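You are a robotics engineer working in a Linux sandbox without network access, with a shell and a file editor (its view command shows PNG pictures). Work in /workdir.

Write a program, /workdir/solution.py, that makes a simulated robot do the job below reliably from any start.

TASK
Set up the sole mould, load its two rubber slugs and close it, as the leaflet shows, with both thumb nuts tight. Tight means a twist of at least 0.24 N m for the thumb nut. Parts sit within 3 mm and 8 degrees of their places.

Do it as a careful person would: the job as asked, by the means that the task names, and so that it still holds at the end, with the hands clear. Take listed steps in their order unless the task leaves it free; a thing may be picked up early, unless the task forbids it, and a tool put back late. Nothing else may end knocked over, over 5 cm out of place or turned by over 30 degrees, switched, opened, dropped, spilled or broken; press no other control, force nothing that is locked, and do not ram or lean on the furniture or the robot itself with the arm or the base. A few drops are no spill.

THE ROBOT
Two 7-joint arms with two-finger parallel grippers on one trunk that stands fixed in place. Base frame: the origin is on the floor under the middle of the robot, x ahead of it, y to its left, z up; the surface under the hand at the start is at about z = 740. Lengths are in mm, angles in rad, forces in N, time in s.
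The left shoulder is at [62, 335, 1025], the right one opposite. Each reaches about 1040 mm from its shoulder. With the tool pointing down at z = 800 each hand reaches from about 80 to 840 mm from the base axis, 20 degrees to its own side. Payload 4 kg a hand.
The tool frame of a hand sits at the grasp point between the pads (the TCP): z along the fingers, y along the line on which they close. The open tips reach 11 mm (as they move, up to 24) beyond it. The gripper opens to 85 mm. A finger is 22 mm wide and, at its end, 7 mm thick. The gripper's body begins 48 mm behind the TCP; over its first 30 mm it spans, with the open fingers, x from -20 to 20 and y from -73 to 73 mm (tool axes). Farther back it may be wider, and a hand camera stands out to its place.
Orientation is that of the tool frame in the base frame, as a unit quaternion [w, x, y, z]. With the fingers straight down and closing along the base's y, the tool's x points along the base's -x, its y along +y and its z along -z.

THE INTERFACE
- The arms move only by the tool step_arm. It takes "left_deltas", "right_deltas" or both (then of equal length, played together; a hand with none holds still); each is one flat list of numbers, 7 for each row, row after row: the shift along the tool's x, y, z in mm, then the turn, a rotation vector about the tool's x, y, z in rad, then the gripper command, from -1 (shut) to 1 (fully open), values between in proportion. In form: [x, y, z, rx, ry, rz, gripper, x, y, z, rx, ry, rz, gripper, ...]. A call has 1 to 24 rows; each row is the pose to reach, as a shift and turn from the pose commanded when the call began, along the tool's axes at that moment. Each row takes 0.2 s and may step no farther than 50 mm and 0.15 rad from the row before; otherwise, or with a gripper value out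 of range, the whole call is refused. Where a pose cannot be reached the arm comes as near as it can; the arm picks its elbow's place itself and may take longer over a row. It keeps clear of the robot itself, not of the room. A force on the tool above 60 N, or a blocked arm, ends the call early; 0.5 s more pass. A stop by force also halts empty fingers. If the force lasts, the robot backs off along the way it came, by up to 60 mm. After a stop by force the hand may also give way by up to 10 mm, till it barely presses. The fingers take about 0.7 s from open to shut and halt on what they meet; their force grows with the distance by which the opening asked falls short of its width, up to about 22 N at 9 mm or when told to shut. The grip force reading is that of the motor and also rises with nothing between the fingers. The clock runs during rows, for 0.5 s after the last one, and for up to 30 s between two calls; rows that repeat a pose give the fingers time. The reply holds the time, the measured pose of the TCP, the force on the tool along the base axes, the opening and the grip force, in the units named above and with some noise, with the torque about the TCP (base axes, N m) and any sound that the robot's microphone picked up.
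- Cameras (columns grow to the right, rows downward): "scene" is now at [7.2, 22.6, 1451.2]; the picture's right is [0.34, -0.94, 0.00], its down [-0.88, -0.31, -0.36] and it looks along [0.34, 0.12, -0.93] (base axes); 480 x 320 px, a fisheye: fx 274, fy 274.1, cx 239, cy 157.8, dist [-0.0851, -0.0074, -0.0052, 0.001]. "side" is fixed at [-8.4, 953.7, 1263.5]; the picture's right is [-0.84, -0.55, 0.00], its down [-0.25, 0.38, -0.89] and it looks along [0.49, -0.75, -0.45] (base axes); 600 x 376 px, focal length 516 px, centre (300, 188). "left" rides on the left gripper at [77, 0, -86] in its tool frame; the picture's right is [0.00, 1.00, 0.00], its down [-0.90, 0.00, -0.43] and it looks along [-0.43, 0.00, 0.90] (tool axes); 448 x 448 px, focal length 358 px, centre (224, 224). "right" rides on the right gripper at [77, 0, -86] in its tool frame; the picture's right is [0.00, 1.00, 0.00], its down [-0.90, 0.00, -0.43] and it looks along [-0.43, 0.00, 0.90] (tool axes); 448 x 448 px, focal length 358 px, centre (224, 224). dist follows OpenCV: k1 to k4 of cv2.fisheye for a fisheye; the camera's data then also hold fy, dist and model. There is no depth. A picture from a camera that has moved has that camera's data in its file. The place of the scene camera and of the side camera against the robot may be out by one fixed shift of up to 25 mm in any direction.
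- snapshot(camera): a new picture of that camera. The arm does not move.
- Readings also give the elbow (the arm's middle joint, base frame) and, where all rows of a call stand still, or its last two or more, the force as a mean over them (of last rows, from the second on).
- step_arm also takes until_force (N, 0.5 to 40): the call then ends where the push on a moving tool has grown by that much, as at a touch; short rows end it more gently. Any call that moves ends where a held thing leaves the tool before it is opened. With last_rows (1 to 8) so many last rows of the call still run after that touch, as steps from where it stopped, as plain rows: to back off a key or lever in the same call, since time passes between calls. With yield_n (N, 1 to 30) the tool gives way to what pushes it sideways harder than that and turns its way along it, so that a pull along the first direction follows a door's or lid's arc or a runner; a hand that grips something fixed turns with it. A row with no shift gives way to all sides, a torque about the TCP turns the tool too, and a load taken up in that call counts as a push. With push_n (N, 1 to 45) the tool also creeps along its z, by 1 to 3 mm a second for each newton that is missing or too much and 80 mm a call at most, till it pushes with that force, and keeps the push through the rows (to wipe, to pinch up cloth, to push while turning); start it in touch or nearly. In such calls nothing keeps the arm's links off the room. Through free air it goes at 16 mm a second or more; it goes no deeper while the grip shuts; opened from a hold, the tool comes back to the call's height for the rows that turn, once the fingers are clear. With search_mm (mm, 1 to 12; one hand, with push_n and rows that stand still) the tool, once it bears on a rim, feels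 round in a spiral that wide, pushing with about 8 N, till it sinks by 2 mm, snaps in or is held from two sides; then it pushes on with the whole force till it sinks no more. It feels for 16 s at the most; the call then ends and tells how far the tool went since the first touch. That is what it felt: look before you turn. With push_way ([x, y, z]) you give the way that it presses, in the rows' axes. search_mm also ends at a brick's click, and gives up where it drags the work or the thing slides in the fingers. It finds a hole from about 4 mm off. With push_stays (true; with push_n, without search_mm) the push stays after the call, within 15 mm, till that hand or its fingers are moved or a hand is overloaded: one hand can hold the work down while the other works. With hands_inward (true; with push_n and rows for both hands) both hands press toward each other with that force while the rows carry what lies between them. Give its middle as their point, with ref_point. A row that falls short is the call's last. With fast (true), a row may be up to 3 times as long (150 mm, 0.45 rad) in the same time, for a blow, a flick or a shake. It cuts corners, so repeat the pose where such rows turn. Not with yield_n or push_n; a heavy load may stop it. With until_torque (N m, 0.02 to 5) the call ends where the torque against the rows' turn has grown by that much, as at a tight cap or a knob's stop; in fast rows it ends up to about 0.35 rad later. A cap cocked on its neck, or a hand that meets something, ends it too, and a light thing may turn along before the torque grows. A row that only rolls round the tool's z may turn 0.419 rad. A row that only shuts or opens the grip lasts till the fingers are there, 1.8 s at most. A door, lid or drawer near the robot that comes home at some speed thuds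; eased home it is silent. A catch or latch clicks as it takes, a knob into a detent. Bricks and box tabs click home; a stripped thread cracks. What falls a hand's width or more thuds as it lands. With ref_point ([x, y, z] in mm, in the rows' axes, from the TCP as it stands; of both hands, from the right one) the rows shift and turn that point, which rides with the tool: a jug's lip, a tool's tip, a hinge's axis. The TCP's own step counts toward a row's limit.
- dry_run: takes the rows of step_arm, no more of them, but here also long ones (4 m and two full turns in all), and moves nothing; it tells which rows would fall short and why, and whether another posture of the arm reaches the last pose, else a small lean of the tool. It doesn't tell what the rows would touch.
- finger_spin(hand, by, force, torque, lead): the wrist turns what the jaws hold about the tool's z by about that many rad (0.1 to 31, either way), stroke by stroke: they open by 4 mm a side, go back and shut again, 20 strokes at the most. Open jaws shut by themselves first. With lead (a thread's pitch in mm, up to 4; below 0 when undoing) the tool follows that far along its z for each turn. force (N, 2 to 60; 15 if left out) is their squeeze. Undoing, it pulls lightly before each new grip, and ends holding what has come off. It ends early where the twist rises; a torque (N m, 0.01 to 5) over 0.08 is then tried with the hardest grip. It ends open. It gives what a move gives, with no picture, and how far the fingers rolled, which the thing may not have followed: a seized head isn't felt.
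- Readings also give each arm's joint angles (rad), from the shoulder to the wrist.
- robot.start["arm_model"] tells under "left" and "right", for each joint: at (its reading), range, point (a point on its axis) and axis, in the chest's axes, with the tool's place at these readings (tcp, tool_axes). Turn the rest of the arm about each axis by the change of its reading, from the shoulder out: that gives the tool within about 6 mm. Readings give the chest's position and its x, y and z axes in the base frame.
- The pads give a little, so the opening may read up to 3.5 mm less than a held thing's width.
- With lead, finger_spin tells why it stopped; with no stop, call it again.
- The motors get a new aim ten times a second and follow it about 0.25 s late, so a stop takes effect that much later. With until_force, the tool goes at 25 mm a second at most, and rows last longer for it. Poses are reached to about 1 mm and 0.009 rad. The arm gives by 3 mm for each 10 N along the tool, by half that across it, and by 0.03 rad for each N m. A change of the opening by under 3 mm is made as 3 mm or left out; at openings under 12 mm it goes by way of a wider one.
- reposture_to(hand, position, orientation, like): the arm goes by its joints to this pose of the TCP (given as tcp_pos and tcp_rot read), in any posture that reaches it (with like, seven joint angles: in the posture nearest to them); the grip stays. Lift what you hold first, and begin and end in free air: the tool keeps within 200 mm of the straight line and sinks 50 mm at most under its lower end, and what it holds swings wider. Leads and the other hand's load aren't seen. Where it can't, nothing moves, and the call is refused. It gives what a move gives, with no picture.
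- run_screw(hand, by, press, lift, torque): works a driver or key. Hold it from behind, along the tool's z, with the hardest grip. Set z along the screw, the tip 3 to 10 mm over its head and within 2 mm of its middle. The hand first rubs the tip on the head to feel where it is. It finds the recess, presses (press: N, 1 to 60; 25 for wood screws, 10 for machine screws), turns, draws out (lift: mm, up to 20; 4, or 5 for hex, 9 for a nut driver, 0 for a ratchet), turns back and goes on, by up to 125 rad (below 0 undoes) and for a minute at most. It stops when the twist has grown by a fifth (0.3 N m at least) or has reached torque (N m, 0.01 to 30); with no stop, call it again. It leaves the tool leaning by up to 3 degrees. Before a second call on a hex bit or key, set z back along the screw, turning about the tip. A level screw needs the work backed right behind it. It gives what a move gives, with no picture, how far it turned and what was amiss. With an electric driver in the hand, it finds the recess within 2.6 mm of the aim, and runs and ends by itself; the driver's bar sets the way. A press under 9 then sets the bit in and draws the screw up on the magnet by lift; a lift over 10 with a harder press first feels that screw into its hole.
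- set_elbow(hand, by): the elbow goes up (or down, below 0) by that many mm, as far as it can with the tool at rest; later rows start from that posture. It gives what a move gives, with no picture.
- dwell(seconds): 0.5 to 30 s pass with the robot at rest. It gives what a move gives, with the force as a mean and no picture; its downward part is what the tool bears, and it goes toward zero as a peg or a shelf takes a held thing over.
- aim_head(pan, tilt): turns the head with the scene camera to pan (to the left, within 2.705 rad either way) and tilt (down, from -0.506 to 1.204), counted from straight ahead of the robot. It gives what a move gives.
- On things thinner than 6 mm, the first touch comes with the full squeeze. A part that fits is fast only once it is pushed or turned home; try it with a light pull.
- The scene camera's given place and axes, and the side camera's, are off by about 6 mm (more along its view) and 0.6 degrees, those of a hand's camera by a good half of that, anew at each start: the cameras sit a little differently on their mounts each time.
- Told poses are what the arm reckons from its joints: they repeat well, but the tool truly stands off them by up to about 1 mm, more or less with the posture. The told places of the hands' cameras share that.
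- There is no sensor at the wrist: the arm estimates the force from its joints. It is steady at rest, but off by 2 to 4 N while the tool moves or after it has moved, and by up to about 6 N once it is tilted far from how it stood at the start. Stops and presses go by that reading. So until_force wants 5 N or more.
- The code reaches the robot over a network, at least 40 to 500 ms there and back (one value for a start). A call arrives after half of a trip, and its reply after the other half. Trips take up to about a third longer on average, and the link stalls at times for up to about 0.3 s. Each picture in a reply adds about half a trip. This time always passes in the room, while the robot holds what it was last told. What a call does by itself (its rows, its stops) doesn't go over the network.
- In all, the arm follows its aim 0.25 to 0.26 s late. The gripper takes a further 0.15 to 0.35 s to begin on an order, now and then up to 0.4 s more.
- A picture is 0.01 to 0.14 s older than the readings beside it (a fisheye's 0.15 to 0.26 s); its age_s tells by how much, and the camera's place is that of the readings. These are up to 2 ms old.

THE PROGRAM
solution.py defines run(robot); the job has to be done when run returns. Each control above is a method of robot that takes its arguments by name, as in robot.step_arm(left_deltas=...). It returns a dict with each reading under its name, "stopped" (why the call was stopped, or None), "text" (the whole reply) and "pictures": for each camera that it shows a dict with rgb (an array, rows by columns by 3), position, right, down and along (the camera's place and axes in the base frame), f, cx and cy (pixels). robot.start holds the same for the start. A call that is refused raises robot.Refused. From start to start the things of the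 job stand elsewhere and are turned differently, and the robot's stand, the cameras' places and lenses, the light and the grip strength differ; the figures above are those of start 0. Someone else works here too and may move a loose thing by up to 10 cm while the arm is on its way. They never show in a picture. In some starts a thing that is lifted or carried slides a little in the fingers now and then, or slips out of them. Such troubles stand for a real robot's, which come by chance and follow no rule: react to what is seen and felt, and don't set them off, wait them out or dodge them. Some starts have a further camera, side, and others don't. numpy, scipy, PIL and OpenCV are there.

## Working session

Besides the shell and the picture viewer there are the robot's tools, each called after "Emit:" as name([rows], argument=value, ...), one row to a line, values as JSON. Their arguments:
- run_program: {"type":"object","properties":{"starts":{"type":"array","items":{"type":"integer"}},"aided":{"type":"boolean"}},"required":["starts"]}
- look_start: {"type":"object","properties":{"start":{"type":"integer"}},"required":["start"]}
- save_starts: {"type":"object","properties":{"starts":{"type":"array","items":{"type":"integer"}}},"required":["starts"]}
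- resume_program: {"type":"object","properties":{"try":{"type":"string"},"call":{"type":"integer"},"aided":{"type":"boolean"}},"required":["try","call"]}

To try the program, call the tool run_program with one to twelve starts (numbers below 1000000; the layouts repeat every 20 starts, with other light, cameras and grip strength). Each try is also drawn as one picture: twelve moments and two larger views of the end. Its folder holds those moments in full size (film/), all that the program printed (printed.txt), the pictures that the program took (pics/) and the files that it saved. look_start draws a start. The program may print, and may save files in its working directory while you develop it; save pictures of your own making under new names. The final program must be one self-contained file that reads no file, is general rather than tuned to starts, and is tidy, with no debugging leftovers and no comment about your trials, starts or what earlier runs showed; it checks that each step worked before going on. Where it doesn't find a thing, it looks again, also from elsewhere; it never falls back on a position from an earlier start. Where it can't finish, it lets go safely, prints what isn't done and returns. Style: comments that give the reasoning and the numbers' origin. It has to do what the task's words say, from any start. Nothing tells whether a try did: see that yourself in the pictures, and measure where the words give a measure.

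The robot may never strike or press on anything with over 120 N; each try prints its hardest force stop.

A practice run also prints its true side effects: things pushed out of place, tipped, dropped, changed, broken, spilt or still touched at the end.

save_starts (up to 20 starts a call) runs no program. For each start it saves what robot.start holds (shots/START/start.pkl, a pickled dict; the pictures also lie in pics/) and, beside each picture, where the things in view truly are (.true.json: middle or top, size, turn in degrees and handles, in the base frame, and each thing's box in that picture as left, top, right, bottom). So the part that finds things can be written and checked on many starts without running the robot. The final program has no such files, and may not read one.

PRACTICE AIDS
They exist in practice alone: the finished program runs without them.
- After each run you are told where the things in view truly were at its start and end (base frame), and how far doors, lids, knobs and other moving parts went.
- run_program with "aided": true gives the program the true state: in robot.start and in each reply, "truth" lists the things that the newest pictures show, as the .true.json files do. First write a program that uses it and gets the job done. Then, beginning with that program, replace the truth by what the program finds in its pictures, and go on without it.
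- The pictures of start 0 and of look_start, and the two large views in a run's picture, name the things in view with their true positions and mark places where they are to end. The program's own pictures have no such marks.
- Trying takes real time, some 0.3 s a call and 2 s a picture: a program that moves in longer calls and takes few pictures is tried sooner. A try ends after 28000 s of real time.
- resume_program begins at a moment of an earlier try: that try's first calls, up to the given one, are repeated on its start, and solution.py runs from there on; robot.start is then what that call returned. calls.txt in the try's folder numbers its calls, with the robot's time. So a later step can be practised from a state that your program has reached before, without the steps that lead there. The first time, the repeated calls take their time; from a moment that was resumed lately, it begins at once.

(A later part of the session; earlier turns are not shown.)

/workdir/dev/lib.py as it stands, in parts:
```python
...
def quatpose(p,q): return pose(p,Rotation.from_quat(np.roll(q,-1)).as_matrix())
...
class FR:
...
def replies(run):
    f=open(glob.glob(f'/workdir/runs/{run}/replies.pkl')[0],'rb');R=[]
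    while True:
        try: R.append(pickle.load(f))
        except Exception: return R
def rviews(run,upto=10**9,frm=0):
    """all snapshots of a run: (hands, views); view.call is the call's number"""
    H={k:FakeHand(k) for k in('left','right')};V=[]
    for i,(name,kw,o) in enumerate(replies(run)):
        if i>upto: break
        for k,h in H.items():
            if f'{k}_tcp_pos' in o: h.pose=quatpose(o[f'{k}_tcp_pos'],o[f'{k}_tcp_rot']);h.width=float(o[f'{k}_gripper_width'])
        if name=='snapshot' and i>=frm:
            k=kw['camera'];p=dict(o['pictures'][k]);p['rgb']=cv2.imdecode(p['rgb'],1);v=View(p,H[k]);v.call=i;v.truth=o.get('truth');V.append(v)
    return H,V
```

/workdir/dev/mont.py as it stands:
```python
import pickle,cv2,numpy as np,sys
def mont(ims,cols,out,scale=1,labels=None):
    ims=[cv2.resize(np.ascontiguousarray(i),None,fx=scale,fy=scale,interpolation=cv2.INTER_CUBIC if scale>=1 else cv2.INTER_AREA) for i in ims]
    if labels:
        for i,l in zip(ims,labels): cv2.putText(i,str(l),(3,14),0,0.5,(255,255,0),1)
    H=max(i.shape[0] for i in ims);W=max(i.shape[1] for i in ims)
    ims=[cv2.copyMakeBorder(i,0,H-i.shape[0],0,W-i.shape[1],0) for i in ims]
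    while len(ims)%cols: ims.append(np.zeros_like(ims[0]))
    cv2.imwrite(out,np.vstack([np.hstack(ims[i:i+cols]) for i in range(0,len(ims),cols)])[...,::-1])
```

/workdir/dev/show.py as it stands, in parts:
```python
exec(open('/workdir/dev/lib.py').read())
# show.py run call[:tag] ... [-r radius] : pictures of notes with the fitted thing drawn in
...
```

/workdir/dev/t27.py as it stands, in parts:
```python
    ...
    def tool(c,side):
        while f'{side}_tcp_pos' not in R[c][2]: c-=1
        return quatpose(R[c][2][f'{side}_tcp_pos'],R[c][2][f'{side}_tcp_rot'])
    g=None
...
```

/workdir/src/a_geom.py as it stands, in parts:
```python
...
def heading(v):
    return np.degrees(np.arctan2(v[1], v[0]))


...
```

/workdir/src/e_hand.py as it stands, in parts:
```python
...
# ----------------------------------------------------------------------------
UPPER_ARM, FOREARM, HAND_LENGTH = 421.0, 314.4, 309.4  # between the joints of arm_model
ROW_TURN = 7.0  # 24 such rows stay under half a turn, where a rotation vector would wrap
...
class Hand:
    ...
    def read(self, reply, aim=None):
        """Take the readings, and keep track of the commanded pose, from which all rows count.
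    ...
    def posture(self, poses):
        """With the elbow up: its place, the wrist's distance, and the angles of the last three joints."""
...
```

Emit:
run_program(starts=[62,63,66,67,69,70,71,73,74,75,76,78], aided=true)

```text
start 62: the program ran to its end; ended at 1484 s after 554 calls; force stops 0; side effects: none; picture: runs/016_start62/film.png
truly, at the start (base frame, mm): guide pin middle [525.0, 26.0, 778.0], turned -90.0 degrees; guide pin middle [525.0, -38.0, 778.0], turned -90.0 degrees; guide pin middle [525.0, -102.0, 778.0], turned -90.0 degrees; guide pin middle [525.0, -166.0, 778.0], turned -90.0 degrees; core pin middle [534.0, 150.0, 752.0], turned -76.0 degrees; core pin middle [227.0, 29.0, 752.0], turned 92.0 degrees; core pin middle [470.0, -102.0, 761.0], turned -90.0 degrees; core pin middle [470.0, -166.0, 761.0], turned -90.0 degrees; heel tread plate middle [397.0, 15.0, 754.0], turned -90.0 degrees; size insert middle [398.0, -67.0, 754.0], turned -90.0 degrees; toe tread plate middle [398.0, -153.0, 754.0], turned -90.0 degrees; rubber slug middle [261.0, 223.0, 747.0], turned -23.0 degrees; rubber slug middle [311.0, 180.0, 747.0], turned -85.0 degrees; red cavity half middle [274.0, 406.0, 762.0], turned -100.0 degrees; silver cavity half middle [362.0, 512.0, 762.0], turned -92.0 degrees; mould lid middle [494.0, 586.0, 777.0], turned -87.0 degrees
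truly, at the end (base frame, mm): guide pin middle [400.0, 146.0, 777.0], turned -79.0 degrees; guide pin middle [480.0, 146.0, 777.0], turned -84.0 degrees; guide pin middle [480.0, 294.0, 777.0], turned -100.0 degrees; guide pin middle [400.0, 294.0, 777.0], turned -83.0 degrees; core pin middle [439.0, 199.0, 776.0], turned -69.0 degrees; core pin middle [440.0, 286.0, 776.0], turned 78.0 degrees; core pin middle [445.0, 155.0, 776.0], turned -97.0 degrees; core pin middle [440.0, 243.0, 776.0], turned -94.0 degrees; heel tread plate middle [439.0, 266.0, 769.0], turned -90.0 degrees; size insert middle [439.0, 220.0, 769.0], turned -90.0 degrees; toe tread plate middle [440.0, 175.0, 769.0], turned -90.0 degrees; rubber slug middle [440.0, 264.0, 781.0], turned -53.0 degrees; rubber slug middle [440.0, 178.0, 781.0], turned -83.0 degrees; red cavity half middle [413.0, 221.0, 777.0], turned -90.0 degrees; silver cavity half middle [467.0, 220.0, 777.0], turned -90.0 degrees; mould lid middle [440.0, 220.0, 812.0], turned -90.0 degrees
the heel plate is not where it was; trying again
The mould is loaded and closed, and both thumb nuts are tight.

start 63: the program ran to its end; ended at 600 s after 350 calls; force stops 0; side effects: none; picture: runs/016_start63/film.png
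truly, at the start (base frame, mm): guide pin middle [575.0, -124.0, 778.0], turned -90.0 degrees; guide pin middle [575.0, -188.0, 778.0], turned -90.0 degrees; guide pin middle [575.0, -252.0, 778.0], turned -90.0 degrees; guide pin middle [575.0, -316.0, 778.0], turned -90.0 degrees; core pin middle [588.0, 36.0, 752.0], turned -86.0 degrees; core pin middle [520.0, -379.0, 752.0], turned -150.0 degrees; core pin middle [499.0, -291.0, 761.0], turned -47.0 degrees; core pin middle [520.0, -316.0, 761.0], turned -90.0 degrees; heel tread plate middle [447.0, -135.0, 754.0], turned -90.0 degrees; size insert middle [448.0, -217.0, 754.0], turned -90.0 degrees; toe tread plate middle [448.0, -303.0, 754.0], turned -90.0 degrees; rubber slug middle [588.0, -23.0, 747.0], turned -168.0 degrees; rubber slug middle [328.0, -271.0, 756.0], turned -23.0 degrees; red cavity half middle [324.0, 357.0, 762.0], turned -91.0 degrees; silver cavity half middle [409.0, 355.0, 762.0], turned -91.0 degrees; mould lid middle [556.0, 430.0, 777.0], turned -116.0 degrees
truly, at the end (base frame, mm): guide pin middle [575.0, -124.0, 778.0], turned -90.0 degrees; guide pin middle [575.0, -188.0, 778.0], turned -90.0 degrees; guide pin middle [575.0, -252.0, 778.0], turned -90.0 degrees; guide pin middle [575.0, -316.0, 778.0], turned -90.0 degrees; core pin middle [588.0, 36.0, 752.0], turned -86.0 degrees; core pin middle [520.0, -379.0, 752.0], turned -150.0 degrees; core pin middle [499.0, -291.0, 761.0], turned -47.0 degrees; core pin middle [520.0, -316.0, 761.0], turned -90.0 degrees; heel tread plate middle [447.0, -135.0, 754.0], turned -90.0 degrees; size insert middle [448.0, -217.0, 754.0], turned -90.0 degrees; toe tread plate middle [448.0, -303.0, 754.0], turned -90.0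 degrees; rubber slug middle [588.0, -23.0, 747.0], turned -168.0 degrees; rubber slug middle [328.0, -271.0, 756.0], turned -23.0 degrees; red cavity half middle [324.0, 357.0, 762.0], turned -91.0 degrees; silver cavity half middle [409.0, 355.0, 762.0], turned -91.0 degrees; mould lid middle [556.0, 430.0, 777.0], turned -116.0 degrees
the right arm finds no way; trying again
the right arm finds no way; trying again
the right arm finds no way; trying again
the right arm finds no way; trying again
the right arm finds no way; trying again
the right arm finds no way; trying again
the right arm finds no way; trying again
the right arm finds no way; trying again
the right arm finds no way; trying again
Not done: the size insert and the parts after it are not fitted.

start 66: the program ran to its end; ended at 1408 s after 605 calls; force stops 0; side effects: none; picture: runs/016_start66/film.png
truly, at the start (base frame, mm): guide pin middle [575.0, 76.0, 778.0], turned -90.0 degrees; guide pin middle [575.0, 12.0, 778.0], turned -90.0 degrees; guide pin middle [575.0, -52.0, 778.0], turned -90.0 degrees; guide pin middle [575.0, -116.0, 778.0], turned -90.0 degrees; core pin middle [362.0, -18.0, 761.0], turned -16.0 degrees; core pin middle [697.0, -207.0, 752.0], turned -120.0 degrees; core pin middle [520.0, -52.0, 761.0], turned -90.0 degrees; core pin middle [520.0, -116.0, 761.0], turned -90.0 degrees; heel tread plate middle [725.0, -95.0, 745.0], turned -95.0 degrees; size insert middle [468.0, -20.0, 754.0], turned -66.0 degrees; toe tread plate middle [448.0, -103.0, 754.0], turned -90.0 degrees; rubber slug middle [351.0, 297.0, 747.0], turned -46.0 degrees; rubber slug middle [478.0, -208.0, 747.0], turned -43.0 degrees; red cavity half middle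 [356.0, 539.0, 762.0], turned -87.0 degrees; silver cavity half middle [439.0, 559.0, 762.0], turned -86.0 degrees; mould lid middle [589.0, 611.0, 776.0], turned 90.0 degrees
truly, at the end (base frame, mm): guide pin middle [530.0, 196.0, 777.0], turned -89.0 degrees; guide pin middle [530.0, 344.0, 777.0], turned -97.0 degrees; guide pin middle [450.0, 196.0, 777.0], turned -86.0 degrees; guide pin middle [450.0, 344.0, 777.0], turned -88.0 degrees; core pin middle [490.0, 292.0, 776.0], turned -12.0 degrees; core pin middle [494.0, 206.0, 776.0], turned -119.0 degrees; core pin middle [490.0, 249.0, 776.0], turned -92.0 degrees; core pin middle [489.0, 336.0, 776.0], turned -79.0 degrees; heel tread plate middle [489.0, 315.0, 769.0], turned -90.0 degrees; size insert middle [490.0, 270.0, 769.0], turned -90.0 degrees; toe tread plate middle [490.0, 225.0, 769.0], turned -91.0 degrees; rubber slug middle [490.0, 227.0, 781.0], turned -56.0 degrees; rubber slug middle [490.0, 313.0, 781.0], turned -45.0 degrees; red cavity half middle [464.0, 270.0, 777.0], turned -90.0 degrees; silver cavity half middle [517.0, 270.0, 777.0], turned -90.0 degrees; mould lid middle [491.0, 270.0, 812.0], turned 90.0 degrees
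the left arm finds no way; trying again
the left arm finds no way; trying again
the left arm finds no way; trying again
the left arm finds no way; trying again
the left arm finds no way; trying again
the left arm finds no way; trying again
the left arm finds no way; trying again
the left arm finds no way; trying again
the left arm finds no way; trying again
the left arm finds no way; trying again
the left arm finds no way; trying again
Not done: the thumb nuts are not tight.

start 67: the program ran to its end; ended at 1537 s after 595 calls; force stops 0; side effects: none; picture: runs/016_start67/film.png
truly, at the start (base frame, mm): guide pin middle [625.0, -24.0, 778.0], turned -90.0 degrees; guide pin middle [625.0, -88.0, 778.0], turned -90.0 degrees; guide pin middle [625.0, -152.0, 778.0], turned -90.0 degrees; guide pin middle [625.0, -216.0, 778.0], turned -90.0 degrees; core pin middle [651.0, 167.0, 752.0], turned -38.0 degrees; core pin middle [438.0, 123.0, 752.0], turned 150.0 degrees; core pin middle [570.0, -152.0, 761.0], turned -90.0 degrees; core pin middle [570.0, -216.0, 761.0], turned -90.0 degrees; heel tread plate middle [415.0, -81.0, 754.0], turned 111.0 degrees; size insert middle [521.0, -128.0, 754.0], turned -117.0 degrees; toe tread plate middle [498.0, -203.0, 754.0], turned -90.0 degrees; rubber slug middle [424.0, -244.0, 756.0], turned -127.0 degrees; rubber slug middle [764.0, -210.0, 747.0], turned -37.0 degrees; red cavity half middle [345.0, 533.0, 761.0], turned -87.0 degrees; silver cavity half middle [468.0, 489.0, 762.0], turned 84.0 degrees; mould lid middle [648.0, 503.0, 775.0], turned -2.0 degrees
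truly, at the end (base frame, mm): guide pin middle [580.0, 244.0, 777.0], turned -92.0 degrees; guide pin middle [500.0, 96.0, 777.0], turned -88.0 degrees; guide pin middle [580.0, 96.0, 777.0], turned -86.0 degrees; guide pin middle [500.0, 244.0, 777.0], turned -117.0 degrees; core pin middle [539.0, 193.0, 776.0], turned -45.0 degrees; core pin middle [540.0, 149.0, 776.0], turned 151.0 degrees; heel tread plate middle [539.0, 215.0, 769.0], turned -90.0 degrees; size insert middle [540.0, 170.0, 769.0], turned -90.0 degrees; toe tread plate middle [540.0, 125.0, 769.0], turned -90.0 degrees; rubber slug middle [540.0, 126.0, 781.0], turned -123.0 degrees; rubber slug middle [541.0, 213.0, 781.0], turned -13.0 degrees; red cavity half middle [513.0, 171.0, 777.0], turned -90.0 degrees; silver cavity half middle [567.0, 170.0, 777.0], turned -90.0 degrees; mould lid middle [540.0, 169.0, 812.0], turned -90.0 degrees; clamp collar middle [541.0, 276.0, 803.0], turned 63.0 degrees; clamp collar middle [540.0, 64.0, 803.0], turned 108.0 degrees
the fingers did not get round the slug; trying again
the slug is not where it was; trying again
The mould is loaded and closed, and both thumb nuts are tight.

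start 69: the program ran to its end; ended at 239 s after 157 calls; force stops 0; side effects: none; picture: runs/016_start69/film.png
truly, at the start (base frame, mm): guide pin middle [575.0, 26.0, 778.0], turned -90.0 degrees; guide pin middle [575.0, -38.0, 778.0], turned -90.0 degrees; guide pin middle [575.0, -102.0, 778.0], turned -90.0 degrees; guide pin middle [575.0, -166.0, 778.0], turned -90.0 degrees; core pin middle [599.0, 188.0, 752.0], turned -10.0 degrees; core pin middle [569.0, 78.0, 745.0], turned 0.0 degrees; core pin middle [520.0, -102.0, 761.0], turned -90.0 degrees; core pin middle [520.0, -166.0, 761.0], turned -90.0 degrees; heel tread plate middle [312.0, 64.0, 754.0], turned -114.0 degrees; size insert middle [461.0, -89.0, 754.0], turned -76.0 degrees; toe tread plate middle [448.0, -153.0, 754.0], turned -90.0 degrees; rubber slug middle [625.0, 127.0, 747.0], turned 83.0 degrees; rubber slug middle [354.0, 157.0, 747.0], turned 171.0 degrees; red cavity half middle [324.0, 413.0, 762.0], turned 81.0 degrees; silver cavity half middle [425.0, 510.0, 762.0], turned -90.0 degrees; mould lid middle [536.0, 590.0, 777.0], turned -80.0 degrees
truly, at the end (base frame, mm): guide pin middle [575.0, 26.0, 778.0], turned -90.0 degrees; guide pin middle [575.0, -38.0, 778.0], turned -90.0 degrees; guide pin middle [575.0, -102.0, 778.0], turned -90.0 degrees; guide pin middle [575.0, -166.0, 778.0], turned -90.0 degrees; core pin middle [599.0, 188.0, 752.0], turned -10.0 degrees; core pin middle [569.0, 78.0, 745.0], turned 0.0 degrees; core pin middle [520.0, -102.0, 761.0], turned -90.0 degrees; heel tread plate middle [312.0, 64.0, 754.0], turned -114.0 degrees; size insert middle [461.0, -89.0, 754.0], turned -76.0 degrees; toe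 tread plate middle [448.0, -153.0, 754.0], turned -90.0 degrees; rubber slug middle [625.0, 127.0, 747.0], turned 83.0 degrees; rubber slug middle [354.0, 157.0, 747.0], turned 171.0 degrees; red cavity half middle [324.0, 413.0, 762.0], turned 81.0 degrees; silver cavity half middle [425.0, 510.0, 762.0], turned -90.0 degrees; mould lid middle [536.0, 590.0, 777.0], turned -80.0 degrees; clamp collar middle [380.0, -211.0, 751.0], turned -4.0 degrees
the left arm finds no way; trying again
the left arm finds no way; trying again
the left arm finds no way; trying again
the left arm finds no way; trying again
the left arm finds no way; trying again
the left arm finds no way; trying again
the left arm finds no way; trying again
the left arm finds no way; trying again
the left arm finds no way; trying again
the left arm finds no way; trying again
the left arm finds no way; trying again
the left arm finds no way; trying again
Not done: the size insert and the parts after it are not fitted.

start 70: the program ran to its end; ended at 262 s after 154 calls; force stops 0; side effects: none; picture: runs/016_start70/film.png
truly, at the start (base frame, mm): guide pin middle [575.0, 26.0, 778.0], turned -90.0 degrees; guide pin middle [575.0, -38.0, 778.0], turned -90.0 degrees; guide pin middle [575.0, -102.0, 778.0], turned -90.0 degrees; guide pin middle [575.0, -166.0, 778.0], turned -90.0 degrees; core pin middle [608.0, 251.0, 752.0], turned 142.0 degrees; core pin middle [349.0, 90.0, 752.0], turned -106.0 degrees; core pin middle [520.0, -102.0, 761.0], turned -90.0 degrees; core pin middle [520.0, -166.0, 761.0], turned -90.0 degrees; heel tread plate middle [453.0, 44.0, 754.0], turned 138.0 degrees; size insert middle [476.0, -54.0, 754.0], turned -90.0 degrees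; toe tread plate middle [448.0, -153.0, 754.0], turned -90.0 degrees; rubber slug middle [330.0, 179.0, 747.0], turned -95.0 degrees; rubber slug middle [371.0, 49.0, 756.0], turned 107.0 degrees; red cavity half middle [342.0, 421.0, 762.0], turned -77.0 degrees; silver cavity half middle [435.0, 502.0, 762.0], turned 88.0 degrees; mould lid middle [538.0, 510.0, 778.0], turned -90.0 degrees
truly, at the end (base frame, mm): guide pin middle [575.0, 26.0, 778.0], turned -90.0 degrees; guide pin middle [575.0, -38.0, 778.0], turned -90.0 degrees; guide pin middle [575.0, -102.0, 778.0], turned -90.0 degrees; guide pin middle [575.0, -166.0, 778.0], turned -90.0 degrees; core pin middle [608.0, 251.0, 752.0], turned 142.0 degrees; core pin middle [349.0, 90.0, 752.0], turned -106.0 degrees; core pin middle [520.0, -102.0, 761.0], turned -90.0 degrees; core pin middle [520.0, -166.0, 761.0], turned -90.0 degrees; heel tread plate middle [453.0, 44.0, 754.0], turned 138.0 degrees; size insert middle [476.0, -54.0, 754.0], turned -90.0 degrees; toe tread plate middle [448.0, -153.0, 754.0], turned -90.0 degrees; rubber slug middle [330.0, 179.0, 747.0], turned -95.0 degrees; rubber slug middle [371.0, 49.0, 756.0], turned 107.0 degrees; red cavity half middle [342.0, 421.0, 762.0], turned -77.0 degrees; silver cavity half middle [435.0, 502.0, 762.0], turned 88.0 degrees; mould lid middle [538.0, 510.0, 778.0], turned -90.0 degrees
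the left arm finds no way; trying again
the left arm finds no way; trying again
the left arm finds no way; trying again
the left arm finds no way; trying again
the left arm finds no way; trying again
the left arm finds no way; trying again
the left arm finds no way; trying again
the left arm finds no way; trying again
the left arm finds no way; trying again
the left arm finds no way; trying again
the left arm finds no way; trying again
the left arm finds no way; trying again
Not done: the size insert and the parts after it are not fitted.

start 71: the program ran to its end; ended at 2948 s after 688 calls; force stops 0; side effects: none; picture: runs/016_start71/film.png
truly, at the start (base frame, mm): guide pin middle [625.0, -24.0, 778.0], turned -90.0 degrees; guide pin middle [625.0, -88.0, 778.0], turned -90.0 degrees; guide pin middle [625.0, -152.0, 778.0], turned -90.0 degrees; guide pin middle [625.0, -216.0, 778.0], turned -90.0 degrees; core pin middle [356.0, 101.0, 752.0], turned -12.0 degrees; core pin middle [629.0, 138.0, 752.0], turned 46.0 degrees; core pin middle [563.0, -244.0, 761.0], turned 170.0 degrees; core pin middle [570.0, -216.0, 761.0], turned -90.0 degrees; heel tread plate middle [731.0, -190.0, 745.0], turned -96.0 degrees; size insert middle [437.0, -77.0, 754.0], turned -127.0 degrees; toe tread plate middle [479.0, -202.0, 754.0], turned -172.0 degrees; rubber slug middle [420.0, 204.0, 747.0], turned 99.0 degrees; rubber slug middle [343.0, 145.0, 747.0], turned 3.0 degrees; red cavity half middle [363.0, 312.0, 762.0], turned -89.0 degrees; silver cavity half middle [464.0, 454.0, 762.0], turned -89.0 degrees; mould lid middle [629.0, 530.0, 775.0], turned 122.0 degrees
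truly, at the end (base frame, mm): guide pin middle [580.0, 244.0, 777.0], turned -87.0 degrees; guide pin middle [580.0, 96.0, 777.0], turned -84.0 degrees; guide pin middle [500.0, 244.0, 777.0], turned -123.0 degrees; guide pin middle [500.0, 96.0, 777.0], turned -84.0 degrees; core pin middle [545.0, 105.0, 776.0], turned -14.0 degrees; core pin middle [539.0, 192.0, 776.0], turned 51.0 degrees; core pin middle [539.0, 237.0, 776.0], turned 158.0 degrees; core pin middle [540.0, 149.0, 776.0], turned -93.0 degrees; heel tread plate middle [539.0, 215.0, 769.0], turned -90.0 degrees; size insert middle [539.0, 170.0, 769.0], turned -90.0 degrees; toe tread plate middle [540.0, 125.0, 769.0], turned -90.0 degrees; rubber slug middle [540.0, 214.0, 781.0], turned 92.0 degrees; rubber slug middle [540.0, 127.0, 781.0], turned 4.0 degrees; red cavity half middle [513.0, 171.0, 777.0], turned -90.0 degrees; silver cavity half middle [567.0, 170.0, 777.0], turned -90.0 degrees; mould lid middle [540.0, 171.0, 812.0], turned 90.0 degrees
the slug is not where it was; trying again
Not done: the thumb nuts are not tight.

start 73: the program ran to its end; ended at 1396 s after 659 calls; force stops 0; side effects: none; picture: runs/016_start73/film.png
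truly, at the start (base frame, mm): guide pin middle [625.0, -124.0, 778.0], turned -90.0 degrees; guide pin middle [625.0, -188.0, 778.0], turned -90.0 degrees; guide pin middle [625.0, -252.0, 778.0], turned -90.0 degrees; guide pin middle [625.0, -316.0, 778.0], turned -90.0 degrees; core pin middle [638.0, 147.0, 752.0], turned -34.0 degrees; core pin middle [386.0, -217.0, 761.0], turned -57.0 degrees; core pin middle [532.0, -324.0, 761.0], turned 72.0 degrees; core pin middle [570.0, -316.0, 761.0], turned -90.0 degrees; heel tread plate middle [502.0, -107.0, 754.0], turned -73.0 degrees; size insert middle [461.0, -208.0, 754.0], turned 147.0 degrees; toe tread plate middle [457.0, -299.0, 754.0], turned 110.0 degrees; rubber slug middle [391.0, -23.0, 747.0], turned -116.0 degrees; rubber slug middle [640.0, -13.0, 747.0], turned -126.0 degrees; red cavity half middle [348.0, 197.0, 761.0], turned -87.0 degrees; silver cavity half middle [477.0, 347.0, 762.0], turned -90.0 degrees; mould lid middle [589.0, 347.0, 778.0], turned -90.0 degrees
truly, at the end (base frame, mm): guide pin middle [580.0, -4.0, 777.0], turned -91.0 degrees; guide pin middle [500.0, -4.0, 777.0], turned -97.0 degrees; guide pin middle [500.0, 144.0, 777.0], turned -83.0 degrees; guide pin middle [580.0, 144.0, 777.0], turned -98.0 degrees; core pin middle [540.0, 49.0, 776.0], turned -31.0 degrees; core pin middle [540.0, 92.0, 776.0], turned -62.0 degrees; core pin middle [545.0, 5.0, 776.0], turned 69.0 degrees; heel tread plate middle [540.0, 115.0, 769.0], turned -90.0 degrees; size insert middle [540.0, 70.0, 769.0], turned -89.0 degrees; toe tread plate middle [541.0, 25.0, 769.0], turned -89.0 degrees; rubber slug middle [541.0, 27.0, 781.0], turned -113.0 degrees; rubber slug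 middle [540.0, 113.0, 781.0], turned -88.0 degrees; red cavity half middle [514.0, 71.0, 777.0], turned -89.0 degrees; silver cavity half middle [567.0, 69.0, 777.0], turned -90.0 degrees; mould lid middle [540.0, 70.0, 812.0], turned -90.0 degrees; clamp collar middle [540.0, 177.0, 803.0], turned -77.0 degrees
the toe plate does not go into its place; trying again
the left arm finds no way; trying again
the left arm finds no way; trying again
the left arm finds no way; trying again
the left arm finds no way; trying again
the left arm finds no way; trying again
the left arm finds no way; trying again
the left arm finds no way; trying again
the left arm finds no way; trying again
the left arm finds no way; trying again
the left arm finds no way; trying again
the left arm finds no way; trying again
Not done: the thumb nuts are not tight.

start 74: the program ran to its end; ended at 1538 s after 628 calls; force stops 0; side effects: none; picture: runs/016_start74/film.png
truly, at the start (base frame, mm): guide pin middle [675.0, -74.0, 778.0], turned -90.0 degrees; guide pin middle [675.0, -138.0, 778.0], turned -90.0 degrees; guide pin middle [675.0, -202.0, 778.0], turned -90.0 degrees; guide pin middle [675.0, -266.0, 778.0], turned -90.0 degrees; core pin middle [707.0, 201.0, 752.0], turned 158.0 degrees; core pin middle [708.0, 60.0, 752.0], turned -67.0 degrees; core pin middle [613.0, -293.0, 761.0], turned 50.0 degrees; core pin middle [620.0, -266.0, 761.0], turned -90.0 degrees; heel tread plate middle [436.0, 34.0, 745.0], turned -97.0 degrees; size insert middle [539.0, -171.0, 754.0], turned -145.0 degrees; toe tread plate middle [548.0, -253.0, 754.0], turned -90.0 degrees; rubber slug middle [440.0, 228.0, 747.0], turned 162.0 degrees; rubber slug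 middle [713.0, 4.0, 747.0], turned -25.0 degrees; red cavity half middle [428.0, 447.0, 762.0], turned 94.0 degrees; silver cavity half middle [508.0, 411.0, 762.0], turned -88.0 degrees; mould lid middle [673.0, 491.0, 775.0], turned 57.0 degrees
truly, at the end (base frame, mm): guide pin middle [550.0, 195.0, 777.0], turned -161.0 degrees; guide pin middle [630.0, 194.0, 777.0], turned -98.0 degrees; guide pin middle [630.0, 46.0, 777.0], turned -88.0 degrees; guide pin middle [550.0, 47.0, 777.0], turned -96.0 degrees; core pin middle [590.0, 186.0, 776.0], turned 155.0 degrees; core pin middle [591.0, 143.0, 776.0], turned -81.0 degrees; core pin middle [590.0, 100.0, 776.0], turned 45.0 degrees; heel tread plate middle [590.0, 165.0, 769.0], turned -90.0 degrees; size insert middle [590.0, 120.0, 769.0], turned -90.0 degrees; toe tread plate middle [590.0, 76.0, 769.0], turned -90.0 degrees; rubber slug middle [591.0, 164.0, 781.0], turned 164.0 degrees; rubber slug middle [589.0, 78.0, 781.0], turned -43.0 degrees; red cavity half middle [564.0, 120.0, 777.0], turned -90.0 degrees; silver cavity half middle [617.0, 121.0, 777.0], turned -90.0 degrees; mould lid middle [591.0, 121.0, 812.0], turned 90.0 degrees; clamp collar middle [590.0, 14.0, 803.0], turned -69.0 degrees
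the guide pin does not go into its place; trying again
The mould is loaded and closed, and both thumb nuts are tight.

start 75: the program ran to its end; ended at 1716 s after 590 calls; force stops 0; side effects: none; picture: runs/016_start75/film.png
truly, at the start (base frame, mm): guide pin middle [575.0, -24.0, 778.0], turned -90.0 degrees; guide pin middle [575.0, -88.0, 778.0], turned -90.0 degrees; guide pin middle [575.0, -152.0, 778.0], turned -90.0 degrees; guide pin middle [575.0, -216.0, 778.0], turned -90.0 degrees; core pin middle [287.0, 65.0, 752.0], turned -27.0 degrees; core pin middle [276.0, -128.0, 745.0], turned 92.0 degrees; core pin middle [520.0, -152.0, 761.0], turned -90.0 degrees; core pin middle [520.0, -216.0, 761.0], turned -90.0 degrees; heel tread plate middle [366.0, -333.0, 745.0], turned -146.0 degrees; size insert middle [448.0, -117.0, 754.0], turned -90.0 degrees; toe tread plate middle [448.0, -203.0, 754.0], turned -90.0 degrees; rubber slug middle [321.0, -213.0, 756.0], turned -139.0 degrees; rubber slug middle [335.0, 86.0, 747.0], turned 104.0 degrees; red cavity half middle [339.0, 385.0, 762.0], turned 79.0 degrees; silver cavity half middle [453.0, 450.0, 762.0], turned -88.0 degrees; mould lid middle [556.0, 529.0, 778.0], turned 93.0 degrees
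truly, at the end (base frame, mm): guide pin middle [450.0, 96.0, 777.0], turned -85.0 degrees; guide pin middle [530.0, 96.0, 777.0], turned -81.0 degrees; guide pin middle [450.0, 244.0, 777.0], turned -101.0 degrees; guide pin middle [530.0, 244.0, 777.0], turned -104.0 degrees; core pin middle [490.0, 149.0, 776.0], turned -24.0 degrees; core pin middle [490.0, 236.0, 776.0], turned -155.0 degrees; heel tread plate middle [490.0, 215.0, 769.0], turned -90.0 degrees; size insert middle [489.0, 170.0, 769.0], turned -90.0 degrees; toe tread plate middle [490.0, 125.0, 769.0], turned -91.0 degrees; rubber slug middle [491.0, 213.0, 781.0], turned -137.0 degrees; rubber slug middle [489.0, 128.0, 781.0], turned 111.0 degrees; red cavity half middle [463.0, 170.0, 777.0], turned -90.0 degrees; silver cavity half middle [517.0, 170.0, 777.0], turned -90.0 degrees; mould lid middle [489.0, 170.0, 812.0], turned 90.0 degrees; clamp collar middle [491.0, 276.0, 803.0], turned 114.0 degrees; clamp collar middle [490.0, 64.0, 803.0], turned 68.0 degrees
the heel plate left the fingers; trying again
the slug is not where it was; trying again
The mould is loaded and closed, and both thumb nuts are tight.

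start 76: the program ran to its end; ended at 1631 s after 576 calls; force stops 0; side effects: none; picture: runs/016_start76/film.png
truly, at the start (base frame, mm): guide pin middle [575.0, 26.0, 778.0], turned -90.0 degrees; guide pin middle [575.0, -38.0, 778.0], turned -90.0 degrees; guide pin middle [575.0, -102.0, 778.0], turned -90.0 degrees; guide pin middle [575.0, -166.0, 778.0], turned -90.0 degrees; core pin middle [298.0, 256.0, 752.0], turned -137.0 degrees; core pin middle [711.0, -157.0, 752.0], turned 128.0 degrees; core pin middle [520.0, -102.0, 761.0], turned -90.0 degrees; core pin middle [520.0, -166.0, 761.0], turned -90.0 degrees; heel tread plate middle [319.0, -5.0, 754.0], turned 71.0 degrees; size insert middle [413.0, -62.0, 754.0], turned 55.0 degrees; toe tread plate middle [448.0, -153.0, 754.0], turned -90.0 degrees; rubber slug middle [358.0, 89.0, 747.0], turned 69.0 degrees; rubber slug middle [464.0, -263.0, 747.0], turned -146.0 degrees; red cavity half middle [340.0, 510.0, 762.0], turned -90.0 degrees; silver cavity half middle [425.0, 510.0, 762.0], turned -90.0 degrees; mould lid middle [538.0, 510.0, 778.0], turned -90.0 degrees
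truly, at the end (base frame, mm): guide pin middle [530.0, 294.0, 777.0], turned -80.0 degrees; guide pin middle [530.0, 146.0, 777.0], turned -87.0 degrees; guide pin middle [450.0, 294.0, 777.0], turned -101.0 degrees; guide pin middle [450.0, 146.0, 777.0], turned -82.0 degrees; core pin middle [490.0, 199.0, 776.0], turned -133.0 degrees; core pin middle [491.0, 287.0, 776.0], turned 119.0 degrees; heel tread plate middle [490.0, 265.0, 769.0], turned -91.0 degrees; size insert middle [490.0, 220.0, 769.0], turned -90.0 degrees; toe tread plate middle [491.0, 175.0, 769.0], turned -90.0 degrees; rubber slug middle [491.0, 265.0, 781.0], turned 75.0 degrees; rubber slug middle [490.0, 177.0, 781.0], turned -157.0 degrees; red cavity half middle [463.0, 219.0, 777.0], turned -90.0 degrees; silver cavity half middle [517.0, 220.0, 777.0], turned -90.0 degrees; mould lid middle [491.0, 220.0, 812.0], turned -90.0 degrees; clamp collar middle [491.0, 114.0, 803.0], turned -151.0 degrees; clamp collar middle [490.0, 326.0, 803.0], turned 121.0 degrees
the slug is not where it was; trying again
The mould is loaded and closed, and both thumb nuts are tight.

start 78: the program ran to its end; ended at 1219 s after 584 calls; force stops 0; side effects: none; picture: runs/016_start78/film.png
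truly, at the start (base frame, mm): guide pin middle [525.0, 26.0, 778.0], turned -90.0 degrees; guide pin middle [525.0, -38.0, 778.0], turned -90.0 degrees; guide pin middle [525.0, -102.0, 778.0], turned -90.0 degrees; guide pin middle [525.0, -166.0, 778.0], turned -90.0 degrees; core pin middle [293.0, 292.0, 752.0], turned 138.0 degrees; core pin middle [672.0, -245.0, 752.0], turned 91.0 degrees; core pin middle [470.0, -102.0, 761.0], turned -90.0 degrees; core pin middle [470.0, -166.0, 761.0], turned -90.0 degrees; heel tread plate middle [407.0, -278.0, 745.0], turned 140.0 degrees; size insert middle [354.0, -48.0, 754.0], turned -8.0 degrees; toe tread plate middle [398.0, -153.0, 754.0], turned -90.0 degrees; rubber slug middle [541.0, -220.0, 753.0], turned 173.0 degrees; rubber slug middle [426.0, 2.0, 756.0], turned 108.0 degrees; red cavity half middle [268.0, 559.0, 762.0], turned 95.0 degrees; silver cavity half middle [369.0, 495.0, 762.0], turned 95.0 degrees; mould lid middle [494.0, 532.0, 778.0], turned -98.0 degrees
truly, at the end (base frame, mm): guide pin middle [400.0, 146.0, 777.0], turned -88.0 degrees; guide pin middle [480.0, 146.0, 777.0], turned -84.0 degrees; guide pin middle [480.0, 294.0, 777.0], turned -101.0 degrees; guide pin middle [400.0, 294.0, 777.0], turned -93.0 degrees; core pin middle [440.0, 242.0, 776.0], turned 134.0 degrees; heel tread plate middle [439.0, 266.0, 769.0], turned -90.0 degrees; size insert middle [439.0, 220.0, 769.0], turned -90.0 degrees; toe tread plate middle [441.0, 175.0, 769.0], turned -90.0 degrees; rubber slug middle [441.0, 176.0, 781.0], turned 65.0 degrees; red cavity half middle [413.0, 220.0, 777.0], turned -90.0 degrees; silver cavity half middle [467.0, 220.0, 777.0], turned -90.0 degrees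; mould lid middle [440.0, 220.0, 812.0], turned -90.0 degrees; clamp collar middle [440.0, 115.0, 803.0], turned -86.0 degrees; clamp collar middle [440.0, 325.0, 803.0], turned 119.0 degrees; thumb nut middle [440.0, 114.0, 825.0], turned -121.0 degrees; thumb nut middle [440.0, 326.0, 818.0], turned -37.0 degrees
the left arm finds no way; trying again
the left arm finds no way; trying again
the left arm finds no way; trying again
the left arm finds no way; trying again
the left arm finds no way; trying again
the left arm finds no way; trying again
the left arm finds no way; trying again
the left arm finds no way; trying again
the left arm finds no way; trying again
the left arm finds no way; trying again
the left arm finds no way; trying again
Not done: the thumb nuts are not tight.
```

```bash
cd /workdir; for s in 63 66 69 70 73 78; do echo "== $s"; n=$(grep -n -m1 "finds no way" runs/016_start$s/log.txt | cut -d: -f1); sed -n "$((n>5?n-5:1)),$((n+1))p" runs/016_start$s/log.txt | cut -d' ' -f1,3- | cut -c1-230; done
```

```text
== 63
31 reply stopped=None extra={'right hand out of reach, approached as far as the arm can': 'row 7 (row 7: joint 6, 7 at its end (1 is at the shoulder); short by 17.0 mm and 0.017 rad)'}
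33 reply stopped=None extra={'right hand out of reach, approached as far as the arm can': 'row 3 (row 3: joint 6, 7 at its end (1 is at the shoulder); short by 21.0 mm and 0.017 rad)'}
35 reply stopped=None extra={'right hand out of reach, approached as far as the arm can': 'row 3 (row 3: joint 6, 7 at its end (1 is at the shoulder); short by 19.0 mm and 0.017 rad)'}
36 TROUBLE text=the right arm finds no way
73 reply stopped=None extra={'right hand out of reach, approached as far as the arm can': 'row 7 (row 7: joint 6, 7 at its end (1 is at the shoulder); short by 18.0 mm and 0.017 rad)'}
== 66
537 spin rolled=0.98 strokes=1 stopped=None sunk=5.4 xy=[-0.09 0.12] force=[0.7 0.5 -0.7]
539 nut thumb nut s0.78 off=[-0.38 0.03 -2.0] z=46.6 lid=[[[491.0 270.0 812.0] 0]]
540 reply stopped=None extra={'left hand out of reach, approached as far as the arm can': 'row 9 (row 9: joint 6, 7 at its end (1 is at the shoulder); short by 4.0 mm and 0.07 rad)'}
542 reply stopped=None extra={'left hand out of reach, approached as far as the arm can': 'row 3 (row 3: joint 6, 7 at its end (1 is at the shoulder); short by 6.0 mm and 0.105 rad)'}
544 reply stopped=None extra={'left hand out of reach, approached as far as the arm can': 'row 3 (row 3: joint 6, 7 at its end (1 is at the shoulder); short by 6.0 mm and 0.105 rad)'}
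545 TROUBLE text=the left arm finds no way
546 reply stopped=None extra={'left hand out of reach, approached as far as the arm can': 'row 3 (row 3: joint 6, 7 at its end (1 is at the shoulder); short by 7.0 mm and 0.122 rad)'}
== 69
10 reply stopped=None extra={'left hand out of reach, approached as far as the arm can': 'row 7 (row 7: joint 6, 7 at its end (1 is at the shoulder); short by 19.0 mm and 0.035 rad)'}
12 reply stopped=None extra={'left hand out of reach, approached as far as the arm can': 'row 3 (row 3: joint 6, 7 at its end (1 is at the shoulder); short by 21.0 mm and 0.052 rad)'}
14 reply stopped=None extra={'left hand out of reach, approached as far as the arm can': 'row 3 (row 3: joint 6, 7 at its end (1 is at the shoulder); short by 19.0 mm and 0.035 rad)'}
15 TROUBLE text=the left arm finds no way
25 reply stopped=None extra={'left hand out of reach, approached as far as the arm can': 'row 7 (row 7: joint 6, 7 at its end (1 is at the shoulder); short by 18.0 mm and 0.035 rad)'}
== 70
11 reply stopped=None extra={'left hand out of reach, approached as far as the arm can': 'row 7 (row 7: joint 6, 7 at its end (1 is at the shoulder); short by 19.0 mm and 0.035 rad)'}
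13 reply stopped=None extra={'left hand out of reach, approached as far as the arm can': 'row 3 (row 3: joint 6, 7 at its end (1 is at the shoulder); short by 21.0 mm and 0.052 rad)'}
15 reply stopped=None extra={'left hand out of reach, approached as far as the arm can': 'row 3 (row 3: joint 6, 7 at its end (1 is at the shoulder); short by 20.0 mm and 0.052 rad)'}
16 TROUBLE text=the left arm finds no way
25 reply stopped=None extra={'left hand out of reach, approached as far as the arm can': 'row 7 (row 7: joint 6, 7 at its end (1 is at the shoulder); short by 18.0 mm and 0.035 rad)'}
== 73
591 spin rolled=3.1 strokes=3 stopped=None sunk=5.0 xy=[-0.09 0.72] force=[-0.9 0.4 0.1]
593 nut thumb nut s0.84 off=[-0.47 0.49 -1.1] z=46.8 lid=[[[540.0 70.0 812.0] 0]]
594 reply stopped=None extra={'left hand out of reach, approached as far as the arm can': 'row 11 (row 11: joint 6, 7 at its end (1 is at the shoulder); short by 33.0 mm and 0.07 rad)'}
596 reply stopped=None extra={'left hand out of reach, approached as far as the arm can': 'row 3 (row 3: joint 6, 7 at its end (1 is at the shoulder); short by 33.0 mm and 0.07 rad)'}
598 reply stopped=None extra={'left hand out of reach, approached as far as the arm can': 'row 3 (row 3: joint 6, 7 at its end (1 is at the shoulder); short by 33.0 mm and 0.07 rad)'}
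599 TROUBLE text=the left arm finds no way
600 reply stopped=None extra={'left hand out of reach, approached as far as the arm can': 'row 3 (row 3: joint 6, 7 at its end (1 is at the shoulder); short by 32.0 mm and 0.07 rad)'}
== 78
516 spin rolled=2.7 strokes=3 stopped=None sunk=7.0 xy=[0.57 0.04] force=[-0.1 -1.1 1.5]
518 nut thumb nut s0.80 tru[-0.21 0.5 1.1]t0 off=[-0.14 -0.06 0.08] z=47.1 lid=[[[440.0 220.0 812.0] 0]]
519 reply stopped=None extra={'left hand out of reach, approached as far as the arm can': 'row 12 (row 12: joint 6, 7 at its end (1 is at the shoulder); short by 7.0 mm and 0.122 rad)'}
521 reply stopped=None extra={'left hand out of reach, approached as far as the arm can': 'row 3 (row 3: joint 6, 7 at its end (1 is at the shoulder); short by 6.0 mm and 0.122 rad)'}
523 reply stopped=None extra={'left hand out of reach, approached as far as the arm can': 'row 3 (row 3: joint 6, 7 at its end (1 is at the shoulder); short by 6.0 mm and 0.105 rad)'}
524 TROUBLE text=the left arm finds no way
525 reply stopped=None extra={'left hand out of reach, approached as far as the arm can': 'row 3 (row 3: joint 6, 7 at its end (1 is at the shoulder); short by 8.0 mm and 0.122 rad)'}
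```

```bash
cd /workdir; cat > dev/t.py <<'E'
exec(open('/workdir/dev/lib.py').read())
am=None
for s,a,b in ((63,27,34),(69,7,13),(66,536,543),(78,515,520)):
    R=replies(f'016_start{s}');side='right' if s==63 else 'left';H=Hand(FR(),side)
    if am is None: am=R[0][2]['arm_model'];print({k:[j['range'] for j in am[k]['joints']] if 'joints' in am[k] else am[k] for k in am})
    print('==',s)
    for i in range(a,b):
        n,kw,o=R[i]
        if f'{side}_tcp_pos' not in o or n=='snapshot': continue
        T=quatpose(o[f'{side}_tcp_pos'],o[f'{side}_tcp_rot']);p=H.posture(T)
        print(i,n[:5],T[:3,3].round(),'yaw',round(heading(T[:3,0])),'J',np.round(o[f'{side}_joint angles'],2),'el',o[f'{side}_elbow'],'mine',p[0].round(),np.round(p[1:]))
E
python3 dev/t.py | cut -c1-330
```

```text
{'left': {'at': [0.36861, 0.43057, -0.33039, 1.37898, 0.1391, 1.35455, 2.44014], 'range': [[-3.05433, 3.05433], [-2.19911, 2.19911], [-3.05433, 3.05433], [0.03491, 2.53073], [-3.05433, 3.05433], [-2.04204, 2.04204], [-3.05433, 3.05433]], 'point': [[60.0, 330.0, -128.4], [61.9, 335.0, 0.0], [146.1, 309.3, 191.2], [224.1, 272.7, 3
== 63
27 step_ [ 300. -580. 1020.] yaw 90 J [ 0.29  0.68  1.84  1.84 -0.65  1.53 -3.05] el [321.8, -266.9, 1348.0] mine [  95. -369. 1443.] [457.   0.  69. 136.]
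28 step_ [357. -36. 970.] yaw -180 J [ 1.45  1.01  1.71  1.59 -0.96  1.88 -2.92] el [114.9, 24.9, 1243.9] mine [ 202. -218. 1404.] [530.   8.  75. 143.]
29 set_e [357. -36. 970.] yaw -180 J [ 1.45  0.85  1.5   1.59 -0.83  1.72 -3.05] el [109.9, -13.1, 1297.1] mine [ 203. -218. 1404.] [529.   8.  75. 143.]
31 step_ [489. -44. 968.] yaw 174 J [ 1.08  1.14  1.7   1.19 -1.19  2.05 -3.06] el [255.1, 2.9, 1193.9] mine [ 291. -204. 1353.] [619.   7.  85. 145.]
32 set_e [489. -44. 968.] yaw 174 J [ 1.08  1.14  1.7   1.19 -1.19  2.05 -3.06] el [254.0, 3.0, 1194.1] mine [ 291. -204. 1353.] [618.   8.  85. 145.]
33 step_ [492. -45. 969.] yaw 174 J [ 1.07  1.14  1.7   1.18 -1.2   2.05 -3.06] el [257.2, 1.0, 1193.9] mine [ 292. -204. 1352.] [620.   7.  85. 145.]
== 69
7 step_ [513. 157. 969.] yaw 125 J [-0.12  0.95 -1.3   1.25  0.88  1.76  3.06] el [394.9, 379.0, 1274.0] mine [ 280.  232. 1370.] [593.   6.  82. 151.]
8 set_e [513. 157. 970.] yaw 125 J [-0.12  0.95 -1.3   1.25  0.88  1.76  3.06] el [395.0, 379.2, 1275.0] mine [ 280.  232. 1370.] [593.   6.  82. 151.]
10 step_ [ 614.  139. 1011.] yaw 127 J [-0.09  1.28 -2.04  1.02  1.56  2.05  3.06] el [458.9, 378.9, 1151.1] mine [ 305.  254. 1359.] [640.   2.  80. 146.]
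11 set_e [ 614.  139. 1012.] yaw 127 J [-0.09  1.28 -2.04  1.02  1.56  2.05  3.06] el [458.0, 380.0, 1152.0] mine [ 304.  254. 1360.] [640.   2.  79. 146.]
12 step_ [ 615.  140. 1015.] yaw 127 J [-0.09  1.27 -2.04  1.01  1.56  2.05  3.06] el [458.0, 382.0, 1152.9] mine [ 303.  256. 1361.] [639.   3.  79. 145.]
== 66
536 finge [490. 376. 840.] yaw 155 J [-0.73  0.8  -0.99  1.83  0.8   0.97  2.97] el [277.1, 534.9, 1320.9] mine [ 281.  357. 1384.] [447.   1.  42. 149.]
537 finge [490. 376. 840.] yaw 160 J [-0.72  0.79 -0.97  1.83  0.79  0.96  2.9 ] el [277.1, 529.9, 1324.0] mine [ 281.  357. 1384.] [448.   1.  42. 153.]
538 step_ [490. 377. 881.] yaw 160 J [-0.78  0.77 -1.09  1.78  0.76  1.09  2.92] el [258.9, 538.1, 1332.1] mine [ 256.  355. 1398.] [461.   0.  49. 153.]
540 step_ [489. 334. 881.] yaw 116 J [-0.64  1.55 -2.08  1.8   1.43  2.05  3.06] el [389.0, 592.9, 1038.0] mine [ 253.  336. 1400.] [457.   1.  48. 116.]
541 set_e [489. 334. 881.] yaw 116 J [-0.64  1.55 -2.07  1.8   1.43  2.05  3.06] el [389.0, 593.1, 1039.2] mine [ 253.  335. 1400.] [456.   0.  48. 116.]
542 step_ [488. 333. 881.] yaw 116 J [-0.64  1.55 -2.07  1.8   1.43  2.05  3.06] el [390.0, 592.0, 1039.1] mine [ 253.  335. 1400.] [456.   0.  48. 116.]
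== 78
515 finge [440. 327. 839.] yaw 134 J [-0.72  0.79 -1.12  2.    0.89  0.95  3.06] el [276.1, 530.1, 1326.0] mine [ 252.  332. 1401.] [397.   1.  36. 135.]
516 finge [440. 327. 838.] yaw 159 J [-0.68  0.74 -1.03  2.    0.82  0.89  2.72] el [271.0, 512.0, 1339.9] mine [ 253.  333. 1400.] [397.   1.  36. 158.]
517 step_ [440. 326. 879.] yaw 159 J [-0.74  0.68 -1.11  1.95  0.72  0.98  2.79] el [246.0, 511.0, 1357.0] mine [ 222.  333. 1414.] [412.   1.  44. 158.]
519 step_ [439. 262. 880.] yaw 98 J [-0.48  1.56 -2.1   1.94  1.35  2.05  3.06] el [424.9, 540.2, 1036.9] mine [ 221.  305. 1414.] [415.   1.  44. 108.]
```

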